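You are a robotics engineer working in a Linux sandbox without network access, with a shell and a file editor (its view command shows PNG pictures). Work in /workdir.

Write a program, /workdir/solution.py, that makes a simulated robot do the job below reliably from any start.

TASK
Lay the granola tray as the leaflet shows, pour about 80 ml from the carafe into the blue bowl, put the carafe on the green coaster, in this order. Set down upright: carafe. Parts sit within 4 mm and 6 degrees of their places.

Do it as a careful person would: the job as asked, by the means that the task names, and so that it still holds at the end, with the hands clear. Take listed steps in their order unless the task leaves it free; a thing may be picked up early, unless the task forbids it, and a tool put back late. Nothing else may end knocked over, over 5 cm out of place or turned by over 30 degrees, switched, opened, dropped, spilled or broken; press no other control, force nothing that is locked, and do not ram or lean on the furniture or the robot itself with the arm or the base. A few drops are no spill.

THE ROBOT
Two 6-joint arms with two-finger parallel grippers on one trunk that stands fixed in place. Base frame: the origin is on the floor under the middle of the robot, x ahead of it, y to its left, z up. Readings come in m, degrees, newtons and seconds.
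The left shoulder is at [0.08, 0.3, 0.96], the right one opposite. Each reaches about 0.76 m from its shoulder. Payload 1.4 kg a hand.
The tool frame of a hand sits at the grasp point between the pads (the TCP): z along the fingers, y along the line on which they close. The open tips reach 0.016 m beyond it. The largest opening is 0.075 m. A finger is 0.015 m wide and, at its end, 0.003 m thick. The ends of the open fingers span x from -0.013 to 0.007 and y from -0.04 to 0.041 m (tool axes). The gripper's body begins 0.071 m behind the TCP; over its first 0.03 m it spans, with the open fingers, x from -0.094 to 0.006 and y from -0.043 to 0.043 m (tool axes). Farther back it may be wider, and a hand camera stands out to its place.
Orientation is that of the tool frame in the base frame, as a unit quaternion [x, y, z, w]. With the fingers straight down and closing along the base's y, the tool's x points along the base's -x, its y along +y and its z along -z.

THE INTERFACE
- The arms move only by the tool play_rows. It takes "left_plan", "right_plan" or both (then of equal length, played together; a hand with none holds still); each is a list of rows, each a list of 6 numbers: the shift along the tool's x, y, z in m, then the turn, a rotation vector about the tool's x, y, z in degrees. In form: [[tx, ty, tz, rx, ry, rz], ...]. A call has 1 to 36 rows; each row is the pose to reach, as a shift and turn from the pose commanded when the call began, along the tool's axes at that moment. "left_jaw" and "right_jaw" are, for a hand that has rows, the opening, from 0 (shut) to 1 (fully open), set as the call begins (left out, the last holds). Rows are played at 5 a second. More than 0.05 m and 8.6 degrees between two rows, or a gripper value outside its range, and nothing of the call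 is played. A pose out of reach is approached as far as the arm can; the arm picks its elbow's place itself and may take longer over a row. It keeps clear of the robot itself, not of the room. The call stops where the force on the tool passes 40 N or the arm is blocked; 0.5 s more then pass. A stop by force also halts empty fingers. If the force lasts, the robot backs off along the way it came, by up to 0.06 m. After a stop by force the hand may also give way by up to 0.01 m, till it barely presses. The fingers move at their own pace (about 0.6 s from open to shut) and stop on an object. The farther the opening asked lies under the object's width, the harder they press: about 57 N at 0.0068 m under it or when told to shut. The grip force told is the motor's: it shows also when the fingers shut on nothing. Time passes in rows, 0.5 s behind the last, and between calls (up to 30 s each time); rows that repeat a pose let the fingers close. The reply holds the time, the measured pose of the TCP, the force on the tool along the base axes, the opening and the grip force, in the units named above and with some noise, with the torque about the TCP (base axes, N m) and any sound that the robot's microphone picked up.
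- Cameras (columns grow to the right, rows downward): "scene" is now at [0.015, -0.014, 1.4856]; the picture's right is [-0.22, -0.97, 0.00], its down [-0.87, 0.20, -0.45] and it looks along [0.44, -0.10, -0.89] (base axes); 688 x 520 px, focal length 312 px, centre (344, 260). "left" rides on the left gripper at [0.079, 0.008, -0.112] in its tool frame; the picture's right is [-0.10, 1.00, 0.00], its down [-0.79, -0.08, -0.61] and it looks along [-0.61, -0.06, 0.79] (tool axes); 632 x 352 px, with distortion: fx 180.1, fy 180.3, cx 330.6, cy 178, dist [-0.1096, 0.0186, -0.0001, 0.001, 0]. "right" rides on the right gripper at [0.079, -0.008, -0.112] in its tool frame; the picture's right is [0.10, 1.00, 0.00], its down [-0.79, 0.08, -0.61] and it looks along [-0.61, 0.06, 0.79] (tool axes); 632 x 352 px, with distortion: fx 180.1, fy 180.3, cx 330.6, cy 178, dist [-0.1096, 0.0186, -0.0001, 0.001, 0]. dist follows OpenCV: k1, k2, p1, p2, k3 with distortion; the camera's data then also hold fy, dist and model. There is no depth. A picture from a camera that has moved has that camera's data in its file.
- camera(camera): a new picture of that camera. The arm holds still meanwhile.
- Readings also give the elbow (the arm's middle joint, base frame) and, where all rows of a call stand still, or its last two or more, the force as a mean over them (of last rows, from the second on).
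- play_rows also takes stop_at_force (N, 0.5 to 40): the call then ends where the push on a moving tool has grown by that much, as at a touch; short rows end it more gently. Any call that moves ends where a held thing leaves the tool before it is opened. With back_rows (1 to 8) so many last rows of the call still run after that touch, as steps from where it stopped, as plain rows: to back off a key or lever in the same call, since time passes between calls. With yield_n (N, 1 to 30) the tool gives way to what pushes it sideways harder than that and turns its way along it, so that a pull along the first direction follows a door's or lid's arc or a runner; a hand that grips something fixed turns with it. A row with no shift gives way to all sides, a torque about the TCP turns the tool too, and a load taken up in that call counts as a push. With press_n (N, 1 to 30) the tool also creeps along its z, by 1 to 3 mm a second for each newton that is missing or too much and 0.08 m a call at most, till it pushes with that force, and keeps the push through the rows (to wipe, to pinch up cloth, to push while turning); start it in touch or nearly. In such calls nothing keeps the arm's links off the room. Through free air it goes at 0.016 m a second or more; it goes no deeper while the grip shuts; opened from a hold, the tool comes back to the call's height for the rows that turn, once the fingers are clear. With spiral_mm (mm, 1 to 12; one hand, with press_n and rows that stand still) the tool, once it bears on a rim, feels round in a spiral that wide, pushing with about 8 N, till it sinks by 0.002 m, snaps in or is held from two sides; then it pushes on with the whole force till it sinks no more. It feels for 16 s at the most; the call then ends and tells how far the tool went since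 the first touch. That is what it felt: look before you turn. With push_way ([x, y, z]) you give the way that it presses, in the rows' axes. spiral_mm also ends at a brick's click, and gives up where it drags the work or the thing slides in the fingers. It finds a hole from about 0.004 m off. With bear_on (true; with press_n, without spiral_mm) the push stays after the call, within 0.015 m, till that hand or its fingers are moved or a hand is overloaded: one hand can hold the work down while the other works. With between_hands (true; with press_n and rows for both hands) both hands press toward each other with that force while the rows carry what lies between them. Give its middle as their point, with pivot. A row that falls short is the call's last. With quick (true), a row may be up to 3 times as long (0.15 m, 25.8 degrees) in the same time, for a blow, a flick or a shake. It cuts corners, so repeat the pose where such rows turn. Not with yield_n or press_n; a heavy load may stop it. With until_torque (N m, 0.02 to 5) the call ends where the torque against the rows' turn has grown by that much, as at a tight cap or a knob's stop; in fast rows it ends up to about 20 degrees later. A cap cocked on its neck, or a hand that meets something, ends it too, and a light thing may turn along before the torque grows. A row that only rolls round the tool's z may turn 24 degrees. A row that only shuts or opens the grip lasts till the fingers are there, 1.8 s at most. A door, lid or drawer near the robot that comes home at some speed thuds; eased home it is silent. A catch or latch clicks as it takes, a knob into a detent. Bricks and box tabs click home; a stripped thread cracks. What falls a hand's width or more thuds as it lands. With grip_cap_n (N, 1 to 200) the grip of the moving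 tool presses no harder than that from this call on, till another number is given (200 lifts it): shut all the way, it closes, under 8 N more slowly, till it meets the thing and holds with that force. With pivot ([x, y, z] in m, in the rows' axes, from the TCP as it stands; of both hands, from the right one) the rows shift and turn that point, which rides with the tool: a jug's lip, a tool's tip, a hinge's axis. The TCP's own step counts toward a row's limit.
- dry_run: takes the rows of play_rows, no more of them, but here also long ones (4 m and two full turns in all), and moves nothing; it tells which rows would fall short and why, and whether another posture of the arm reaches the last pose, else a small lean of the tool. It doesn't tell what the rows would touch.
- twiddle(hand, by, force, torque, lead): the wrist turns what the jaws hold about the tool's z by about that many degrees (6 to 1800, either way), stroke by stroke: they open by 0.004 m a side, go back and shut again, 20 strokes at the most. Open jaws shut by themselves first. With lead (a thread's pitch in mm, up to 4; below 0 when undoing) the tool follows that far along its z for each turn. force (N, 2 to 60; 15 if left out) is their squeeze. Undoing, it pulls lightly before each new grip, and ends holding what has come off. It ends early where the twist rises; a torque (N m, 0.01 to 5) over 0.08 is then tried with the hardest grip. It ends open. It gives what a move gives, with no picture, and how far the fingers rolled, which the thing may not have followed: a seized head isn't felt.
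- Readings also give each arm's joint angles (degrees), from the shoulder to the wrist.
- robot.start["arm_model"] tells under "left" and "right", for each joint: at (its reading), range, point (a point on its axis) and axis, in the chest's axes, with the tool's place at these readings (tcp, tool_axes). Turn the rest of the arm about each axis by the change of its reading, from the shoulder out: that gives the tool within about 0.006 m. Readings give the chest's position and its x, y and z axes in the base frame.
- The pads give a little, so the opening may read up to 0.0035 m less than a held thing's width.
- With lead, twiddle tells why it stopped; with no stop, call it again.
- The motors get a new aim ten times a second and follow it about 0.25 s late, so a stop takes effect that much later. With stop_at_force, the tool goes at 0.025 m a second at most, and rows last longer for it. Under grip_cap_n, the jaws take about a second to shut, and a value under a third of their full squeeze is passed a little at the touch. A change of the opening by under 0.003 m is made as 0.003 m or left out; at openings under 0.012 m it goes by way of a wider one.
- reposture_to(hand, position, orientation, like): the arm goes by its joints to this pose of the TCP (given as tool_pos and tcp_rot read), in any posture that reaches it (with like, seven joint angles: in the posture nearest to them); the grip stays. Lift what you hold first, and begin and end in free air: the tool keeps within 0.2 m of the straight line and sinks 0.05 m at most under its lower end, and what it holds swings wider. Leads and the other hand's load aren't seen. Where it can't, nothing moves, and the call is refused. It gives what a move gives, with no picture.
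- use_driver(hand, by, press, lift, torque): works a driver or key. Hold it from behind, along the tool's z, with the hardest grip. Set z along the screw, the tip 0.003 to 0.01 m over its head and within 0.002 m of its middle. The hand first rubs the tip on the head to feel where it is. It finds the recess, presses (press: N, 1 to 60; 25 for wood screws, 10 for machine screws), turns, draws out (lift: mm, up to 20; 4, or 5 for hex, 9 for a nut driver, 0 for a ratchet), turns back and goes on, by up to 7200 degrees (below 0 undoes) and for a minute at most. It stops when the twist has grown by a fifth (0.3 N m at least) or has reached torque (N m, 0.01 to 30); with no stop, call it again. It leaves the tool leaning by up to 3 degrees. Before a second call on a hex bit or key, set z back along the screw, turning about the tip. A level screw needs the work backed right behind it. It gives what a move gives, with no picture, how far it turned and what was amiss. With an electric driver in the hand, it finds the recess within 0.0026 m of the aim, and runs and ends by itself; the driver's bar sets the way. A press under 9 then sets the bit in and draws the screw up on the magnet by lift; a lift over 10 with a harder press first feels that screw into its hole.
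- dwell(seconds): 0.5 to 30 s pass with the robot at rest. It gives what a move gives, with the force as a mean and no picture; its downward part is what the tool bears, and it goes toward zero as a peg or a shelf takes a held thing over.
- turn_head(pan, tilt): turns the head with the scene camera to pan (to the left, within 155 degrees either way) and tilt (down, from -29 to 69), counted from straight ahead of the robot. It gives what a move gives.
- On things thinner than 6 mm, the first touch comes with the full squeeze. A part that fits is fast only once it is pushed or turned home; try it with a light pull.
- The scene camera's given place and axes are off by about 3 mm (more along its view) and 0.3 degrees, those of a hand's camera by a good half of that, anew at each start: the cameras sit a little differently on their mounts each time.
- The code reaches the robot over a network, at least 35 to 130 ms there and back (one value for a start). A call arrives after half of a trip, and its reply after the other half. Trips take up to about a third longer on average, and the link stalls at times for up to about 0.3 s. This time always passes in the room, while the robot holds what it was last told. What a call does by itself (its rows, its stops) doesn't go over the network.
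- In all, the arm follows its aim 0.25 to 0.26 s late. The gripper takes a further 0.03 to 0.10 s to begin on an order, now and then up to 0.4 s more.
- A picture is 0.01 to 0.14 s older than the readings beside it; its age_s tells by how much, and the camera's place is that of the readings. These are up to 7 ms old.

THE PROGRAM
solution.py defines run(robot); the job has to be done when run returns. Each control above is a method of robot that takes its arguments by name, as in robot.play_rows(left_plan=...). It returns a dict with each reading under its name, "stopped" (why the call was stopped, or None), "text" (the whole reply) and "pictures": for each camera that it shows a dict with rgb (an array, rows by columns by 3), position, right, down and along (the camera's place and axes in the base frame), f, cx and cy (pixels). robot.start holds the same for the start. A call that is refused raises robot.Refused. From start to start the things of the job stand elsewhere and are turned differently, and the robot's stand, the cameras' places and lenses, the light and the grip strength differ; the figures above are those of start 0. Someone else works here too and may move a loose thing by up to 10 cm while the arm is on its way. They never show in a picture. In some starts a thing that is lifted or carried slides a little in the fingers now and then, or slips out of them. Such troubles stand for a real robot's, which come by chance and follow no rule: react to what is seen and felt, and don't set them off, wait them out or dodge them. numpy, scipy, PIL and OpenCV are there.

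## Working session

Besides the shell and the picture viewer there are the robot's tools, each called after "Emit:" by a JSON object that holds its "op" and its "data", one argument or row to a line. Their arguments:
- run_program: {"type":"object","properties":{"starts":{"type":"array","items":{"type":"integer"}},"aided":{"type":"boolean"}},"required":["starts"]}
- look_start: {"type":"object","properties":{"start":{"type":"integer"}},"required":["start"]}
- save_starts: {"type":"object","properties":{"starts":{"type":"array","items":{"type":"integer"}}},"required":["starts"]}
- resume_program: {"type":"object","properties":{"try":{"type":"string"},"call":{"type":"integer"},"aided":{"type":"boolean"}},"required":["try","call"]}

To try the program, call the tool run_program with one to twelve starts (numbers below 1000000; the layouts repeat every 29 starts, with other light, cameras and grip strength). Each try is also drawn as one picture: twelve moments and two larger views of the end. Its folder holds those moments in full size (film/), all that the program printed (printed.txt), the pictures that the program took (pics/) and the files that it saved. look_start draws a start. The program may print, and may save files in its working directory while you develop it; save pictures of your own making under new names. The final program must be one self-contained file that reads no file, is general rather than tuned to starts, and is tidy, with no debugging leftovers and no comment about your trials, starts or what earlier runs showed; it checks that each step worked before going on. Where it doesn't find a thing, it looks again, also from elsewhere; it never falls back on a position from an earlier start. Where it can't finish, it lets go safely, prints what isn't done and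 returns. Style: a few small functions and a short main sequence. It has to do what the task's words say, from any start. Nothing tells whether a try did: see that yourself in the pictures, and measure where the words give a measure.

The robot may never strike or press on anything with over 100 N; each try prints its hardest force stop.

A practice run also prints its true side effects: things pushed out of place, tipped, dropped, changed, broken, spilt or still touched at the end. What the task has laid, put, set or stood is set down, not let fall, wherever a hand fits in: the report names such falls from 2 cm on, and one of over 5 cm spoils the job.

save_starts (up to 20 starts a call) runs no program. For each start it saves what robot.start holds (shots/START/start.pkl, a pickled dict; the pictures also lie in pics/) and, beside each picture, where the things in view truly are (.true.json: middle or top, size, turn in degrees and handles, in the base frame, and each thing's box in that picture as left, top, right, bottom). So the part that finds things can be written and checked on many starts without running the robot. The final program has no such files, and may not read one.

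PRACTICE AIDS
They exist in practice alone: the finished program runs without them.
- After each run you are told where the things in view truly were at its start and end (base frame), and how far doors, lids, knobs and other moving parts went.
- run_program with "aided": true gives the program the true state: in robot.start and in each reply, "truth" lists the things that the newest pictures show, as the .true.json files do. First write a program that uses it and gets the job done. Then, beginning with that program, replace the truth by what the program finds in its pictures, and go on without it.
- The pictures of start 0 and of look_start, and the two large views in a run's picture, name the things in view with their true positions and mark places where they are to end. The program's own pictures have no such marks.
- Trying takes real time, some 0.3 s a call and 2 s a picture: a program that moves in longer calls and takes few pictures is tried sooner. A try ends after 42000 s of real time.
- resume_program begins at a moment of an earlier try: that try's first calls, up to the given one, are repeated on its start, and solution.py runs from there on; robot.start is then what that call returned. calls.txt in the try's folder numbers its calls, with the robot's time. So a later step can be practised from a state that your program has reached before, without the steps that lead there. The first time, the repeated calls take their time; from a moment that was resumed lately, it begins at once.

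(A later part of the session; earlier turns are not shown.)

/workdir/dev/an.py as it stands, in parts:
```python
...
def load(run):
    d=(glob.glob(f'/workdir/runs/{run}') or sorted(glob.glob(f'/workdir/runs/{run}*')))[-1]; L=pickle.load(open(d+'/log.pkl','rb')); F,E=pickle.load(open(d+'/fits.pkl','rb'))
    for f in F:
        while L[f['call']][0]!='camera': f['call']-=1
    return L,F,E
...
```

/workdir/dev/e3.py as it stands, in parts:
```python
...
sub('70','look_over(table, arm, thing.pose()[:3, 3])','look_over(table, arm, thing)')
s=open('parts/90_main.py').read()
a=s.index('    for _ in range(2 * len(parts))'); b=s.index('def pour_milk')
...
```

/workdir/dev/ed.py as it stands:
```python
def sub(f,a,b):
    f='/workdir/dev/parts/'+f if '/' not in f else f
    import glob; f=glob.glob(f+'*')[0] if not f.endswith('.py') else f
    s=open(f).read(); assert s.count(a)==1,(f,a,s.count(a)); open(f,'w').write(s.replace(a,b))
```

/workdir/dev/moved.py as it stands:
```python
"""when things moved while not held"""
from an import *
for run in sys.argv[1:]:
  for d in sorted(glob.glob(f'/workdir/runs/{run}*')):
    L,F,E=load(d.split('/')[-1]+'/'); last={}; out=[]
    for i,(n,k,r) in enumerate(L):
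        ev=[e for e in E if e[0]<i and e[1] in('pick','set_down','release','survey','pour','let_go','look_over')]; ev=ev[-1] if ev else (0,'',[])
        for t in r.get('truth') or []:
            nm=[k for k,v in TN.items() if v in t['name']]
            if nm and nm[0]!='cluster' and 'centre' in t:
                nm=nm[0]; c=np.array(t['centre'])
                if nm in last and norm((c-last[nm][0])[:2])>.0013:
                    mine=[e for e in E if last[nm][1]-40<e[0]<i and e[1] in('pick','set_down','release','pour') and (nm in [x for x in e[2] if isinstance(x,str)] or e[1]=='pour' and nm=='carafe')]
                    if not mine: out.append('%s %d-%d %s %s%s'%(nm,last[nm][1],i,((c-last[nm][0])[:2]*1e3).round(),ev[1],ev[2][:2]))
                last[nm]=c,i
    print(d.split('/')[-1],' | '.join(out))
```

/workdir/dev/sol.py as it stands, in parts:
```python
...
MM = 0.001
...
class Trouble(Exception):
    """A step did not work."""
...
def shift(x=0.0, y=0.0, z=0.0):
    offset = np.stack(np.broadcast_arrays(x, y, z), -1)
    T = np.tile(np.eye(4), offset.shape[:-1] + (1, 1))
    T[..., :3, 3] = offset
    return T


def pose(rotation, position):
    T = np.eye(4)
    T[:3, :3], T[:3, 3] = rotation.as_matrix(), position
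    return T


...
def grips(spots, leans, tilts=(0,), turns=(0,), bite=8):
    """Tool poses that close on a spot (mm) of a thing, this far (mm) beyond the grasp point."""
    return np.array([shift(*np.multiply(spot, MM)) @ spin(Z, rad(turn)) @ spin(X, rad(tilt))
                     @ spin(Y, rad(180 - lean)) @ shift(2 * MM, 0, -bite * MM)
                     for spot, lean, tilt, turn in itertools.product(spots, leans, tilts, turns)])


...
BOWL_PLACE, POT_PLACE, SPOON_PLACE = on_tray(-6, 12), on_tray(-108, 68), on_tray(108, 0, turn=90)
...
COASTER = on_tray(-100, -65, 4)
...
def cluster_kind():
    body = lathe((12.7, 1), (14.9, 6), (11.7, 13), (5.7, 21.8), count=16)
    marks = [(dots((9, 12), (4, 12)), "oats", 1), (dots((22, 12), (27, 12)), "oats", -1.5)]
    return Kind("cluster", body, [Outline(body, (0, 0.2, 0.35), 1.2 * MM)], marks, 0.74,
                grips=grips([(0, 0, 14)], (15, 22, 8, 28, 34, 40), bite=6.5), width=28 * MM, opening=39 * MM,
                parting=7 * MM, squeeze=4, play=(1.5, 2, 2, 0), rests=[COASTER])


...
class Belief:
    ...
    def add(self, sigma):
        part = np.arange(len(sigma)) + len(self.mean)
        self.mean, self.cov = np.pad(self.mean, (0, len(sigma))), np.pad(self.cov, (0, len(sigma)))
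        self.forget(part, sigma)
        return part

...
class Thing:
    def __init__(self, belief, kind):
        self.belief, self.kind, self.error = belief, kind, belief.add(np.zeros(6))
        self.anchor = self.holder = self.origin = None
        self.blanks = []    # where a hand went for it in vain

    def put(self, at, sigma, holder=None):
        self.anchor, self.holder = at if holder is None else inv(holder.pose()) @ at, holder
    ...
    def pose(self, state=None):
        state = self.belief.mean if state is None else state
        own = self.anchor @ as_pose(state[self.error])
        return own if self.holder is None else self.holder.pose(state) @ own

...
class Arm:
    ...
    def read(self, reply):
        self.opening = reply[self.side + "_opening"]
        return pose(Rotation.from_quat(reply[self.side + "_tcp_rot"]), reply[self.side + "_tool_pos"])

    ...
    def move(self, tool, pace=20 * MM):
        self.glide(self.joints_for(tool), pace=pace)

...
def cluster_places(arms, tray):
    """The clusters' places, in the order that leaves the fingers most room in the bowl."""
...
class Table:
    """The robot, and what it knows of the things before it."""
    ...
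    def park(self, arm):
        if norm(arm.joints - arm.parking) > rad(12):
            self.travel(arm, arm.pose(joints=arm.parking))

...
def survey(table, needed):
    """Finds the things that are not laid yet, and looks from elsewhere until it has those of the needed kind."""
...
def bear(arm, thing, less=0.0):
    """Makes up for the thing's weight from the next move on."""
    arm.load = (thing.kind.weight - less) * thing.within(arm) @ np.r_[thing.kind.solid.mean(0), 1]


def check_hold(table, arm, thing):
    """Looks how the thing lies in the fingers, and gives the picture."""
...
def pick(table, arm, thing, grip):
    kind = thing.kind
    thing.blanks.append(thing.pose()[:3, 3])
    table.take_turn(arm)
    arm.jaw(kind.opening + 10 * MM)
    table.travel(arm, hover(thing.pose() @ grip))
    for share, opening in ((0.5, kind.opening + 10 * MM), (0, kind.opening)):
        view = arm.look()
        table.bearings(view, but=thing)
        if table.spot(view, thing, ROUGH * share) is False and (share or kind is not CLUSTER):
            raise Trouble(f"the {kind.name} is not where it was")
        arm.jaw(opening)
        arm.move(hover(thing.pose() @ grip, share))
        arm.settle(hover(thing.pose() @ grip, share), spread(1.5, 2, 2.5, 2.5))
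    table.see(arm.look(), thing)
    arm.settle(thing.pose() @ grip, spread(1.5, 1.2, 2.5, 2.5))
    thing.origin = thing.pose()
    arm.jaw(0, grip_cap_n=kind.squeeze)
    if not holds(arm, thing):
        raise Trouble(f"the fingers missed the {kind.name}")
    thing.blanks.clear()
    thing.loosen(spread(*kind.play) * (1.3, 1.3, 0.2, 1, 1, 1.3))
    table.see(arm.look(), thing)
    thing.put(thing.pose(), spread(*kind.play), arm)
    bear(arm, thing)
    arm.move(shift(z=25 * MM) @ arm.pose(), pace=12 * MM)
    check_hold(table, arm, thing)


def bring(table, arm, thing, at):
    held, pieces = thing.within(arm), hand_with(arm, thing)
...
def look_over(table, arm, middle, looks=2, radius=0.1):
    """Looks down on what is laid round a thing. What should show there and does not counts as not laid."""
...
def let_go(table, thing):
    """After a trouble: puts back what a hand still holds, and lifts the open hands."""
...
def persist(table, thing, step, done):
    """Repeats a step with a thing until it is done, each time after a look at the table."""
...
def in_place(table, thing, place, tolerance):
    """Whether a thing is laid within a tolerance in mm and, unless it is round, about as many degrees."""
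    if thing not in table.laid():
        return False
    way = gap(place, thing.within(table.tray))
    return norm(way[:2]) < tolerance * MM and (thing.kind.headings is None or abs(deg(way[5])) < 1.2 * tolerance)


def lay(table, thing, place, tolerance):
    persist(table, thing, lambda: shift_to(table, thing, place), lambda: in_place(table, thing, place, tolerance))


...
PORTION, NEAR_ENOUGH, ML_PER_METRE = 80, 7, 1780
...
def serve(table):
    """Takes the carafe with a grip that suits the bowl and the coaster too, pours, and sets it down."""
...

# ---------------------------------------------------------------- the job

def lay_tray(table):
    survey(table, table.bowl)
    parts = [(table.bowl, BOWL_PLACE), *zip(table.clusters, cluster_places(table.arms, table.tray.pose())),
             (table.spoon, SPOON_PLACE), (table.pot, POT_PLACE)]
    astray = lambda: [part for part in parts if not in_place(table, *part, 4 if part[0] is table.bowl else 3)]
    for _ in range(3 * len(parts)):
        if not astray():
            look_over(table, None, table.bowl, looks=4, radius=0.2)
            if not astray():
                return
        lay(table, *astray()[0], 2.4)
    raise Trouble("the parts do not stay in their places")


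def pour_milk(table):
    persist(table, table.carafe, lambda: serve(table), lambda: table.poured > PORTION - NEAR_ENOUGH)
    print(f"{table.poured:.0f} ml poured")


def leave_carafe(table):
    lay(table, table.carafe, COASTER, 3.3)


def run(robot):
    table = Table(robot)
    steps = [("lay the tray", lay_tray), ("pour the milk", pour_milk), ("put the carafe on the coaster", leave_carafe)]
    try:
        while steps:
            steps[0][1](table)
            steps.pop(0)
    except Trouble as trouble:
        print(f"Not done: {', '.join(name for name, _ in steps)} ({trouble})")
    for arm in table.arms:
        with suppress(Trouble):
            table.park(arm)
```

```bash
cd /workdir/dev; python score.py 030; python moved.py 030 2>&1 | tail -30
```

```text
030_start33 365 bo(-2,-1) ca(-0,-0) cl(-0,-1) cl(0,0) cl(2,1) sp(-2,0)y0 sy(-2,0) | picks Lbo Rcl Rcl Lcl Rcl Rsp Rpo Rca 
      pour at 329 believed 76.5 true [77] at45 44.5/45 before cl(-0,-1) cl(0,0) cl(2,1)
030_start34 508 bo(-2,-0) ca(1,-0) cl(-2,-2) cl(1,-1) cl(1,0) sp(0,1)y0 sy(0,-1) | picks Lbo Lbo Lcl Rcl Lcl Rcl Lcl Rcl Rsp Rpo Lpo Rca 
      20 pick the bowl is not where it was
      pour at 473 believed 79.8 true [80] at45 45.0/45 before cl(-2,-2) cl(1,-1) cl(1,0)
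030_start35 487 bo(3,1) ca(2,-1) cl(2,1) cl(2,-3) cl(3,-0) sp(1,2)y2 sy(0,-0) | picks Lbo Lbo Lcl Lcl Lcl Rsp Lsp Rsp Rpo Rcl Rca 
      15 pick the bowl is not where it was
      pour at 452 believed 75.4 true [75] at45 45.0/45 before cl(2,1) cl(2,-3) cl(3,-0)
030_start36 408 bo(-1,1) ca(1,-0) cl(3,-2) cl(1,1) cl(0,1) sp(0,1)y0 sy(-1,1) | picks Lbo Lcl Rcl Lcl Rsp Lsp Rsp Rpo Rca 
      pour at 372 believed 76.7 true [77] at45 44.3/44 before cl(3,-2) cl(1,1) cl(0,1)
030_start37 507 bo(0,-0) ca(0,-0) cl(1,-2) cl(-1,-1) cl(-1,0) sp(-1,1)y0 sy(1,1) | picks Lbo Lcl Lcl Lcl Lcl Lcl Lcl Lcl Rsp Lsp Rpo Lpo Rca 
      64 pick the left arm was stopped: stopped in row 5 (left hand): the held thing left the tool; the commanded pose is no
      83 pick the left arm was stopped: stopped in row 5 (left hand): the held thing left the tool; the commanded pose is no
      103 pick the left arm was stopped: stopped in row 5 (left hand): the held thing left the tool; the commanded pose is no
      125 pick the left arm was stopped: stopped in row 5 (left hand): the held thing left the tool; the commanded pose is no
      pour at 464 believed 77.7 true [77] at45 45.1/45 before cl(1,-2) cl(-1,-1) cl(-1,0)
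030_start38 455 bo(-2,1) ca(1,1) cl(-0,1) cl(-1,1) cl(-2,0) sp(1,0)y0 sy(-1,-0) | picks Lbo Rcl Rcl Rcl Lcl Lcl Rcl Rsp Rpo Rca 
      207 set_down the left arm was stopped: stopped in row 10 (left hand): the held thing left the tool; the commanded pose is n
      pour at 414 believed 79.3 true [79] at45 45.5/45 before cl(-0,1) cl(-1,1) cl(-2,0)
030_start39 524 bo(-3,1) ca(-1,-0) cl(-1,2) cl(-2,2) cl(0,1) sp(-1,3)y0 sy(-1,-0) | picks Lbo Lcl Lcl Lcl Rcl Rcl Rsp Rpo Lpo Rca Lca 
      pour at 447 believed 76.4 true [74] at45 45.1/43 before cl(-1,2) cl(-2,2) cl(0,1)
030_start40 579 bo(-0,-1) ca(2,-1) cl(-0,-0) cl(1,-3) cl(0,-2) sp(0,0)y0 sy(1,-1) | picks Lbo Lcl Rcl Lcl Rcl Lcl Rcl Rsp Lsp Rsp Rpo Lpo Rca 
      pour at 545 believed 78.8 true [79] at45 44.8/45 before cl(-0,-0) cl(1,-3) cl(0,-2)
030_start41 405 bo(-1,1) ca(-2,1) cl(-1,1) cl(0,2) cl(0,-1) sp(-1,3)y0 sy(1,1) | picks Lbo Lcl Lcl Rcl Rcl Lcl Rsp Rpo Rca 
      pour at 369 believed 78.0 true [79] at45 44.2/45 before cl(-1,1) cl(0,2) cl(0,-1)
030_start42 382 bo(1,2) ca(2,-1) cl(-2,1) cl(-2,-0) cl(-0,-0) sp(0,2)y2 sy(-1,0) | picks Lbo Lcl Lcl Lcl Lcl Rsp Rpo Rca 
      pour at 346 believed 77.9 true [79] at45 44.3/45 before cl(-2,1) cl(-2,-0) cl(-0,-0)
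030_start33 
030_start34 
030_start35 bowl 137-138 [-2.  0.] release['left', 'cluster'] | pot 221-222 [4. 0.] pick['right', 'spoon'] | carafe 221-222 [4. 0.] pick['right', 'spoon']
030_start36 
030_start37 
030_start38 
030_start39 
030_start40 carafe 311-312 [ 1. -1.] pick['right', 'spoon']
030_start41 
030_start42 bowl 105-106 [ 1. -2.] pick['left', 'cluster'] | bowl 107-108 [-1. -1.] pick['left', 'cluster']
```

View /workdir/runs/030_start39/film.png

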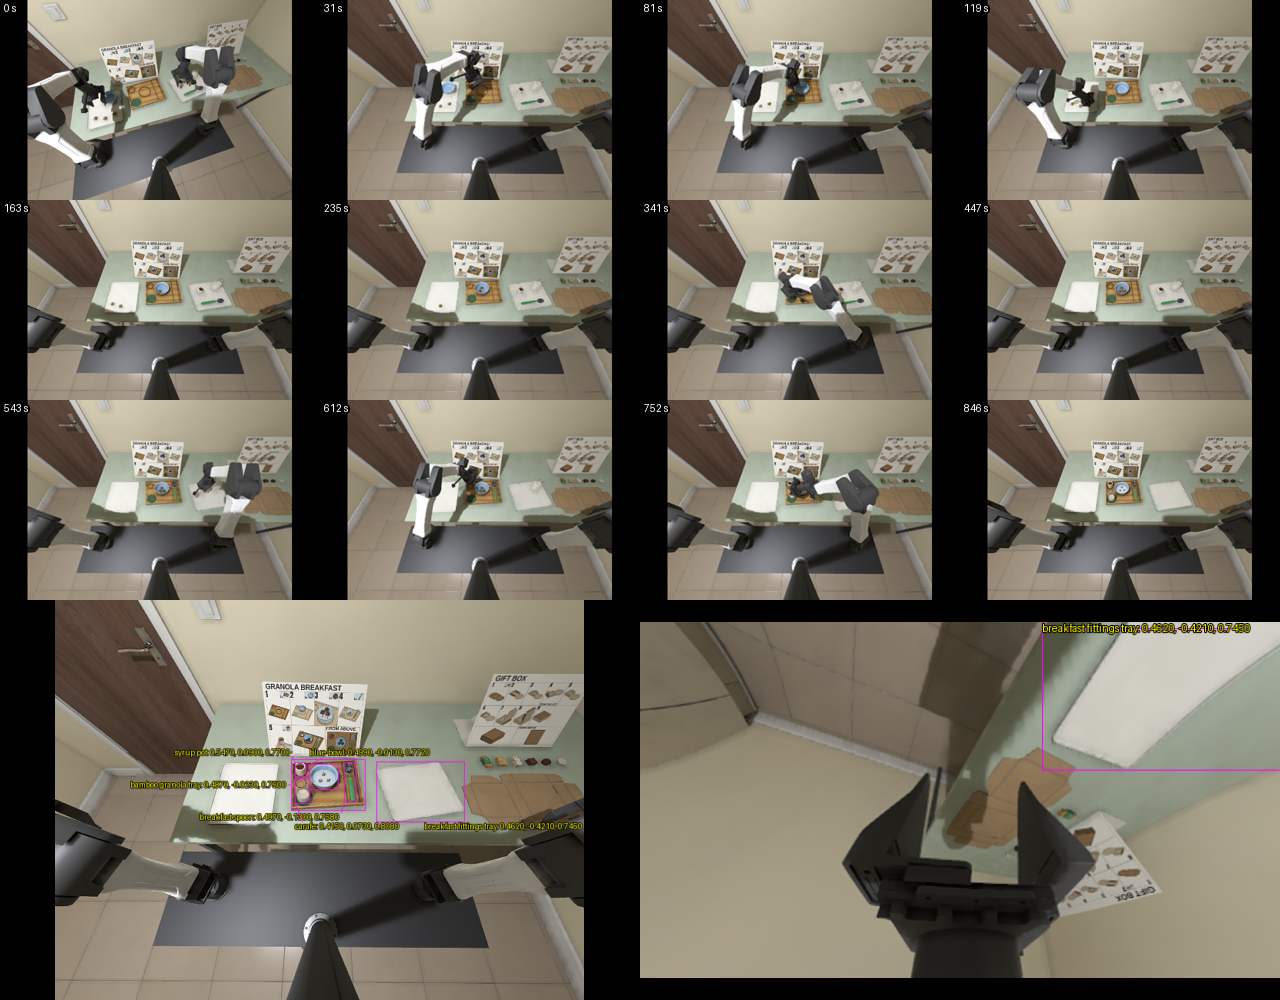

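```bash
cd /workdir/dev; python an.py 030_start37/ cluster 48 146; python - <<'EOF'
from an import *
L,F,E=load('030_start37/')
for i in list(range(58,68))+list(range(78,85))+list(range(98,105))+list(range(120,127))+list(range(138,148)):
    n,k,r=L[i]
    if n=='play_rows': print(i,{a:b for a,b in k.items() if 'plan' not in a},r['left_opening'],r['left_grip_force'],np.array(r['left_tool_pos'])*1e3,r['stopped'] and 'STOP')
    if n=='camera': print(i,'cam',[(t['centre'],t['tilt']) for t in r['truth'] if 'cluster' in t['name']])
EOF
python an.py 030_start37/ show 60:cluster 63:cluster 79:cluster 82:cluster 99:cluster 102:cluster 121:cluster 124:cluster
```

```text
50 clus 23/24  [-2.6 -1.   0. ] | 50 clus 24/24  [-2.3 -1.2  0. ] | 50 clus 23/24  [-2.8 -0.7  0. ] 
== pick ['left', 'cluster'] | 53 clus 25/26  [-2.8 -0.9  0. ] | 57 clus 30/31  [-2.8 -0.8  0. ] | 61 clus 32/37  [-2.8 -0.8  0. ] | 63 clus 21/27  [-3.2 -0.5 -0. ] 
== TROUBLE pick the left arm was stopped: stopped in row 5 (left hand): the held thing left the tool; the commanded pose is now the measured one 
== let_go ['cluster'] 
== survey ['cluster'] | 69 clus 26/27  [-3.9  1.3 -0. ] | 69 clus 28/29  [-2.7  1.1  0. ] | 69 clus 29/30  [-3.5  1.7 -0. ] 
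== pick ['left', 'cluster'] | 72 clus 25/26  [-3.6  1.3 -0.2] | 76 clus 30/31  [-3.4  1.2 -0.2] | 80 clus 35/38  [-3.5  1.2 -0.1] | 82 clus 24/26  [-3.2  1.9 -1.1] 
== TROUBLE pick the left arm was stopped: stopped in row 5 (left hand): the held thing left the tool; the commanded pose is now the measured one 
== let_go ['cluster'] 
== survey ['cluster'] | 88 clus 25/27  [-3.6  1.3 -0.1] | 88 clus 28/29  [-2.5  1.5  0. ] | 88 clus 28/30  [-3.3  1.9 -0. ] 
== pick ['left', 'cluster'] | 91 clus 25/26  [-3.2  1.4 -0.1] | 96 clus 30/31  [-3.1  1.4 -0. ] | 100 clus 36/38  [-3.1  1.4 -0. ] | 102 clus 24/26  [-3.4  2.  -0.1] 
== TROUBLE pick the left arm was stopped: stopped in row 5 (left hand): the held thing left the tool; the commanded pose is now the measured one 
== let_go ['cluster'] 
== survey ['cluster'] | 108 clus 26/27  [-4.1  1.8 -0.1] | 108 clus 28/29  [-2.7  1.2  0. ] | 108 clus 29/30  [-3.3  2.  -0. ] 
== pick ['left', 'cluster'] | 111 clus 25/26  [-3.8  2.  -0.2] | 117 clus 29/31  [-3.7  2.  -0.1] | 122 clus 32/37  [-3.7  2.  -0.1] | 124 clus 22/26  [-2.7  1.5 -0.2] 
== TROUBLE pick the left arm was stopped: stopped in row 5 (left hand): the held thing left the tool; the commanded pose is now the measured one 
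== let_go ['cluster'] 
== survey ['cluster'] | 130 clus 26/27  [-3.5  1.7 -0.1] | 130 clus 28/29  [-2.6  1.5  0. ] | 130 clus 29/30  [-3.1  2.2 -0. ] 
== pick ['left', 'cluster'] | 133 clus 25/26  [-3.1  1.9 -0.2] | 139 clus 29/31  [-3.   1.9 -0.2] | 144 clus 34/37  [-2.9  1.9 -0.2] | 146 clus 23/26  [-2.8  2.  -0.3]
58 {'left_jaw': 0.52} 0.0388 0.0 [416.1 464.3 806.9] None
59 {} 0.0388 0.0 [416.8 466.6 764.1] None
60 {} 0.0388 0.0 [417.9 468.3 764.4] None
61 cam [([0.42, 0.47, 0.755], 0), ([0.4, 0.4, 0.755], 0), ([0.419, 0.331, 0.755], 0)]
62 {'left_jaw': 0.0, 'grip_cap_n': 4} 0.027 2.9 [417.8 468.5 764.4] None
63 cam [([0.421, 0.469, 0.755], 0), ([0.4, 0.4, 0.755], 0), ([0.419, 0.331, 0.755], 0)]
64 {} 0.0137 0.1 [417.5 467.  786.1] STOP
65 {'left_jaw': 0.52} 0.0388 0.1 [416.6 466.3 785.4] None
66 {} 0.0388 0.1 [413.6 459.  824.5] None
67 {} 0.0388 0.1 [409.3 454.  864.5] None
78 {} 0.0388 0.1 [416.8 466.4 763.4] None
79 {} 0.0388 0.0 [416.8 469.9 763.6] None
80 cam [([0.42, 0.47, 0.755], 0), ([0.4, 0.4, 0.755], 0), ([0.419, 0.331, 0.755], 0)]
81 {'left_jaw': 0.0, 'grip_cap_n': 4} 0.0274 3.8 [418.6 471.  763.8] None
82 cam [([0.42, 0.469, 0.756], 1), ([0.4, 0.4, 0.755], 0), ([0.419, 0.331, 0.755], 0)]
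83 {} 0.0167 0.0 [418.7 469.7 785. ] STOP
84 {'left_jaw': 0.52} 0.0388 0.1 [418.  469.2 784.2] None
98 {} 0.0395 0.1 [415.4 467.1 763.9] None
99 {} 0.0395 0.1 [416.8 470.1 764.3] None
100 cam [([0.419, 0.47, 0.755], 0), ([0.4, 0.4, 0.755], 0), ([0.419, 0.331, 0.755], 0)]
101 {'left_jaw': 0.0, 'grip_cap_n': 4} 0.0274 3.7 [418.8 471.1 764.2] None
102 cam [([0.42, 0.469, 0.755], 0), ([0.4, 0.4, 0.755], 0), ([0.419, 0.331, 0.755], 0)]
103 {} 0.0137 0.0 [418.  469.4 786. ] STOP
104 {'left_jaw': 0.52} 0.0388 0.1 [417.5 469.1 785.3] None
120 {} 0.0388 0.0 [415.  467.9 764.3] None
121 {} 0.0388 0.0 [414.7 469.4 764.3] None
122 cam [([0.419, 0.469, 0.755], 0), ([0.4, 0.4, 0.755], 0), ([0.419, 0.331, 0.755], 0)]
123 {'left_jaw': 0.0, 'grip_cap_n': 4} 0.0266 5.5 [414.4 469.8 764.4] None
124 cam [([0.417, 0.47, 0.755], 0), ([0.4, 0.4, 0.755], 0), ([0.419, 0.331, 0.755], 0)]
125 {} 0.0125 0.1 [414.  468.4 787.1] STOP
126 {'left_jaw': 0.52} 0.0388 0.0 [413.9 468.3 786.8] None
138 {} 0.0486 0.1 [412.1 463.5 806.9] None
139 cam [([0.416, 0.471, 0.755], 0), ([0.4, 0.4, 0.755], 0), ([0.419, 0.331, 0.755], 0)]
140 {'left_jaw': 0.52} 0.0388 0.0 [412.1 463.4 806.9] None
141 {} 0.0388 0.1 [413.  469.  764.4] None
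142 {} 0.0388 0.0 [415.  470.5 764.6] None
143 {} 0.0388 0.1 [414.5 470.4 764.7] None
144 cam [([0.416, 0.471, 0.755], 0), ([0.4, 0.4, 0.755], 0), ([0.419, 0.331, 0.755], 0)]
145 {'left_jaw': 0.0, 'grip_cap_n': 4} 0.0266 6.2 [414.5 470.6 764.6] None
146 cam [([0.416, 0.471, 0.755], 0), ([0.4, 0.4, 0.755], 0), ([0.419, 0.331, 0.755], 0)]
147 {} 0.0266 6.3 [412.6 468.5 788.2] None
```

View /workdir/dev/a.png

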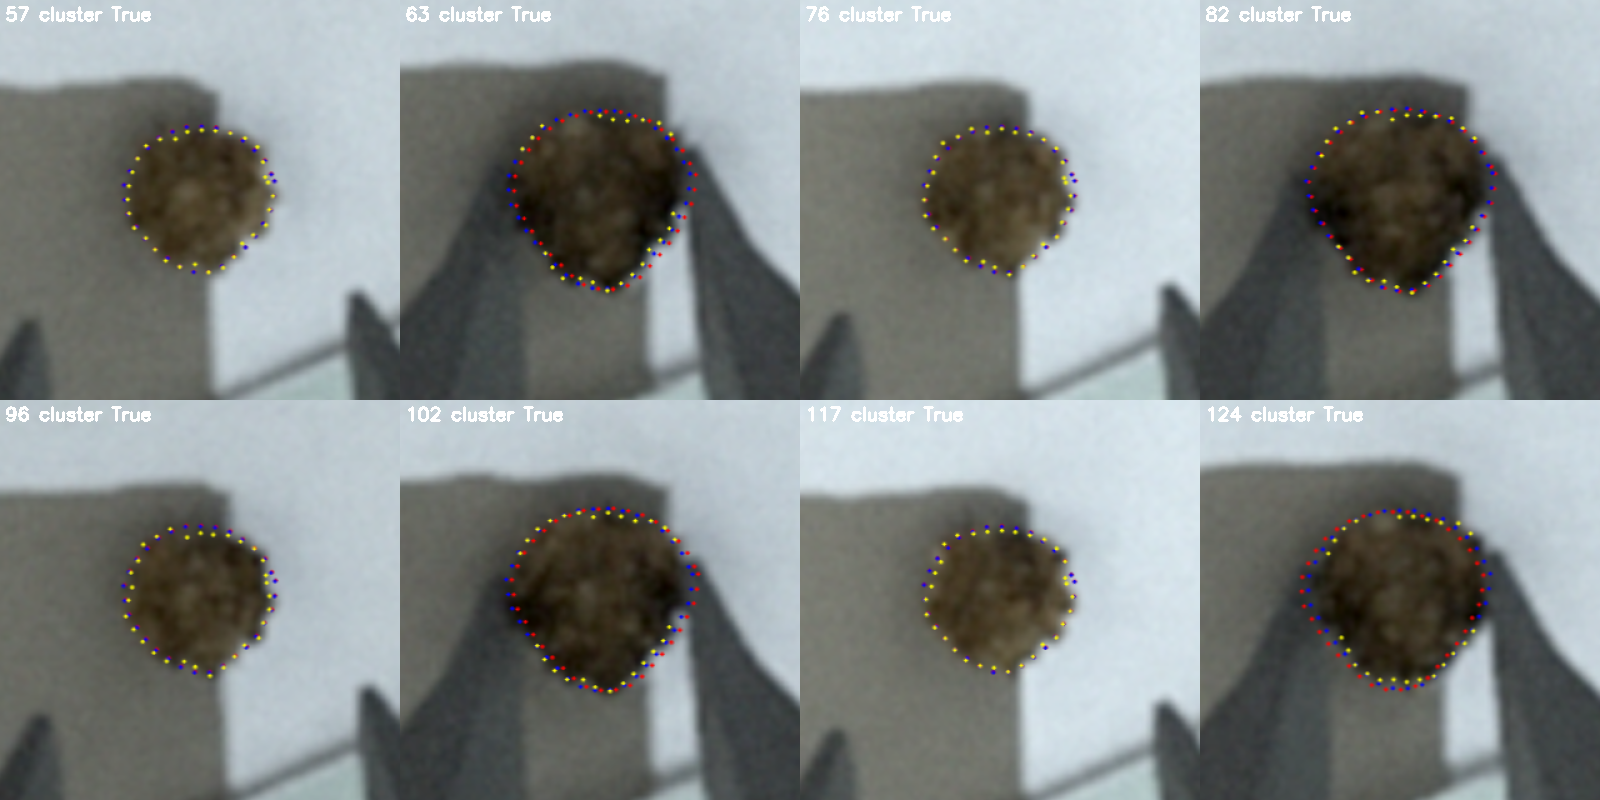

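```bash
cd /workdir/dev; python an.py 030_start34/ bowl,tray 0 40;  python an.py 030_start35/ bowl,tray 0 36; python - <<'EOF'
from an import *
for r in ('030_start34/','030_start35/'):
    L,F,E=load(r); print([(i,[t['centre'] for t in x[2].get('truth') or [] if 'bowl' in t['name']]) for i,x in enumerate(L[:36]) if x[0] in('camera','start')])
EOF
python an.py 030_start35/ full 221:spoon 224:spoon
```

```text
== survey ['bowl'] | 4 tray 129/158  [8.8 1.6 0. ] y-0.0 | 4 bowl 44/46  [ 0.4  1.6 -0.5] 
== survey ['bowl'] | 6 tray 128/158  [9.2 0.2 0. ] y0.0 | 6 bowl 41/47  [ 0.4  1.1 -0.5] 
== pick ['left', 'bowl'] | 8 tray 212/238  | 10 tray 226/246  | 12 tray 224/250  | 15 tray 141/156  | 15 bowl 95/108  [ 0.8  1.3 -0.4] | 20 tray 150/178  | 20 bowl 1/114 FAIL [ -4.3 -87.5  -0.4] | 20 bowl 1/114 FAIL [ -4.3 -87.5  -0.4] 
== TROUBLE pick the bowl is not where it was 
== let_go ['bowl'] 
== survey ['bowl'] | 25 tray 128/158  | 25 bowl 43/47  [ 0.3  0.1 -0.7] 
== pick ['left', 'bowl'] | 28 tray 100/109  | 28 bowl 97/107  [ 1.2  0.7 -0.8] | 32 tray 103/119  | 32 bowl 97/113  [ 1.1  0.7 -0.1] | 36 bowl 90/121  [0.9 0.7 0.1] | 39 bowl 76/107  [ 0.7  0.  -0.3] t2/2
== survey ['bowl'] | 4 tray 125/126  [ 5.6 -2.5  0. ] y0.2 | 4 bowl 36/37  [ 3.   4.4 -0.5] 
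== survey ['bowl'] | 6 tray 125/126  [ 4.8 -4.8  0. ] y0.2 | 6 bowl 36/37  [ 2.5  4.2 -0.5] 
== pick ['left', 'bowl'] | 8 tray 189/204  | 10 tray 198/211  | 12 tray 226/232  | 15 tray 38/41  | 15 bowl 1/102 FAIL [-17.8 -66.9  -0.5] | 15 bowl 2/102 FAIL [-17.8 -66.9  -0.5] 
== TROUBLE pick the bowl is not where it was 
== let_go ['bowl'] 
== survey ['bowl'] | 20 tray 126/126  | 20 bowl 35/37  [ 1.6  4.5 -0.8] 
== pick ['left', 'bowl'] | 23 tray - FAIL | 23 bowl 89/103  [ 1.1  3.8 -0.4] | 26 tray - FAIL | 26 bowl 94/110  [ 1.   3.8 -0.4] | 30 bowl 93/119  [ 1.   3.8 -0.3] | 33 bowl 77/102  [ 2.6  3.6 -1.8] t4/3 | 35 bowl* 89/102  [ 1.5  2.2 -1.1] t3/3 
== set_down ['left', 'bowl']
[(0, [[0.561, 0.203, 0.768]]), (4, [[0.561, 0.203, 0.768]]), (6, [[0.561, 0.203, 0.768]]), (8, [[0.561, 0.203, 0.768]]), (10, [[0.561, 0.203, 0.768]]), (12, [[0.561, 0.203, 0.768]]), (15, [[0.561, 0.203, 0.768]]), (20, [[0.566, 0.292, 0.768]]), (25, [[0.566, 0.292, 0.768]]), (28, [[0.566, 0.292, 0.768]]), (32, [[0.566, 0.292, 0.768]])]
[(0, [[0.565, 0.262, 0.768]]), (4, [[0.565, 0.262, 0.768]]), (6, [[0.565, 0.262, 0.768]]), (8, [[0.565, 0.262, 0.768]]), (10, [[0.565, 0.262, 0.768]]), (12, [[0.565, 0.262, 0.768]]), (15, [[0.585, 0.333, 0.768]]), (20, [[0.585, 0.333, 0.768]]), (23, [[0.585, 0.333, 0.768]]), (26, [[0.585, 0.333, 0.768]]), (30, [[0.585, 0.333, 0.768]]), (33, [[0.586, 0.336, 0.77]]), (35, [[0.586, 0.336, 0.791]])]
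```

View /workdir/dev/a.png

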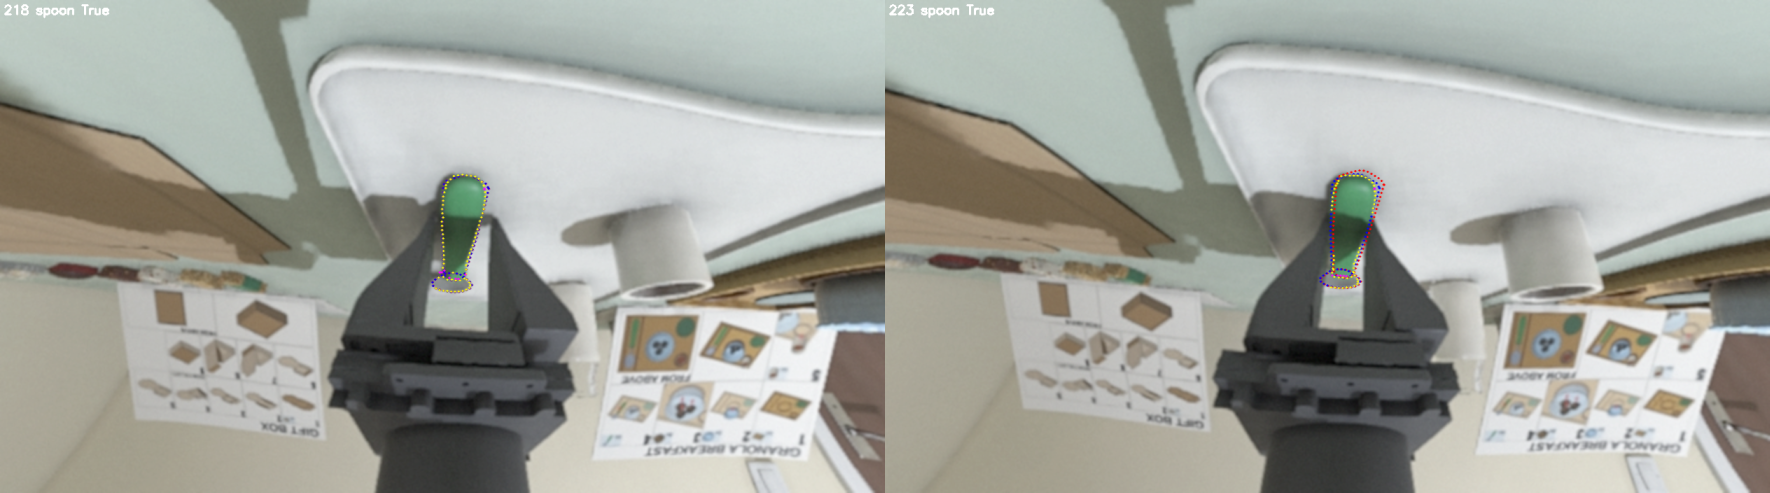

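```bash
cd /workdir/dev; cp -r parts parts_c9; cat > e5.py <<'EOF'
from ed import sub
sub('20','grips=grips([(0, 0, 14)], (15, 22','grips=grips([(0, 0, 13)], (15, 22')
sub('30','''        self.blanks = []    # where a hand went for it in vain
''','''        self.blanks = []        # where a hand went for it in vain
        self.fumbled = False    # whether it stayed behind when the hand last rose
''')
sub('70','''    kind = thing.kind
    thing.blanks.append''','''    kind, grip = thing.kind, shift(z=-2 * MM * thing.fumbled) @ grip
    thing.blanks.append''')
sub('70','''    bear(arm, thing)
    arm.move(shift(z=25 * MM) @ arm.pose(), pace=12 * MM)
    check_hold(table, arm, thing)
''','''    bear(arm, thing)
    thing.fumbled = True
    arm.move(shift(z=25 * MM) @ arm.pose(), pace=12 * MM)
    check_hold(table, arm, thing)
    thing.fumbled = False
''')
open('parts/90_main.py','w').write('''# ---------------------------------------------------------------- the job

def lay_out(table, parts, tolerance):
    """Lays parts in their order, until the cameras of both hands show them all in place."""
    def astray():
        return [(thing, place) for thing, place in parts
                if not in_place(table, thing, place, 4 if thing is table.bowl else tolerance)]

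    for _ in range(4 * len(parts)):
        if not astray():
            look_over(table, None, table.bowl, looks=4, radius=0.2)
            if not astray():
                return
        lay(table, *astray()[0], 2.4)
    raise Trouble("the parts do not stay in their places")


def lay_tray(table):
    survey(table, table.bowl)
    granola = [(table.bowl, BOWL_PLACE), *zip(table.clusters, cluster_places(table.arms, table.tray.pose()))]
    lay_out(table, granola, 2.7)
    lay_out(table, [*granola, (table.spoon, SPOON_PLACE), (table.pot, POT_PLACE)], 3.2)


def pour_milk(table):
    persist(table, table.carafe, lambda: serve(table), lambda: table.poured > PORTION - NEAR_ENOUGH)
    print(f"{table.poured:.0f} ml poured")


def leave_carafe(table):
    lay(table, table.carafe, COASTER, 3.3)


def stand_back(table):
    """Sets down what is still held, and takes the empty hands away."""
    for thing in table.things:
        if thing.holder in table.arms:
            with suppress(Trouble):
                let_go(table, thing)
    for arm in table.arms:
        if not arm.load.any():
            with suppress(Trouble):
                table.park(arm)


def run(robot):
    table = Table(robot)
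    steps = [("lay the tray", lay_tray), ("pour the milk", pour_milk), ("put the carafe on the coaster", leave_carafe)]
    try:
        while steps:
            steps[0][1](table)
            steps.pop(0)
    except (Trouble, robot.Refused) as trouble:
        print(f"Not done: {', '.join(name for name, _ in steps)} ({trouble})")
    stand_back(table)
''')
EOF
python e5.py; ./build.sh; python -c "import sol"; python -m pyflakes sol.py 2>&1 | head; awk 'length>120{print FILENAME": "FNR": "length}' parts/*.py; python - <<'EOF'
import re,ast
s=open('/workdir/dev/sol.py').read(); t=ast.parse(s)
names=set()
for n in ast.walk(t):
    if isinstance(n,(ast.FunctionDef,ast.ClassDef)): names.add(n.name)
    if isinstance(n,ast.Name) and isinstance(n.ctx,ast.Store): names.add(n.id)
    if isinstance(n,ast.Attribute) and isinstance(n.ctx,ast.Store): names.add(n.attr)
    if isinstance(n,ast.alias): names.add(n.asname or n.name)
print([n for n in names if len(re.findall(r'\b'+n+r'\b',s))<2])
print(sorted([(n.end_lineno-n.lineno+1,n.name) for n in ast.walk(t) if isinstance(n,ast.FunctionDef)])[-12:])
EOF
```

```text
python3.13: No module named pyflakes
parts/30_seeing.py: 202: 125
parts/35_search.py: 22: 121
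parts/35_search.py: 27: 125
parts/40_arm.py: 69: 121
parts/40_arm.py: 94: 123
parts/70_handle.py: 105: 123
['debug', 'run']
[(16, 'serve'), (16, 'settle'), (16, 'silhouette'), (16, 'survey'), (18, 'route'), (19, 'matches'), (19, 'play'), (23, 'pour'), (26, 'seek'), (29, 'pick'), (32, 'edges'), (50, 'fit')]
```

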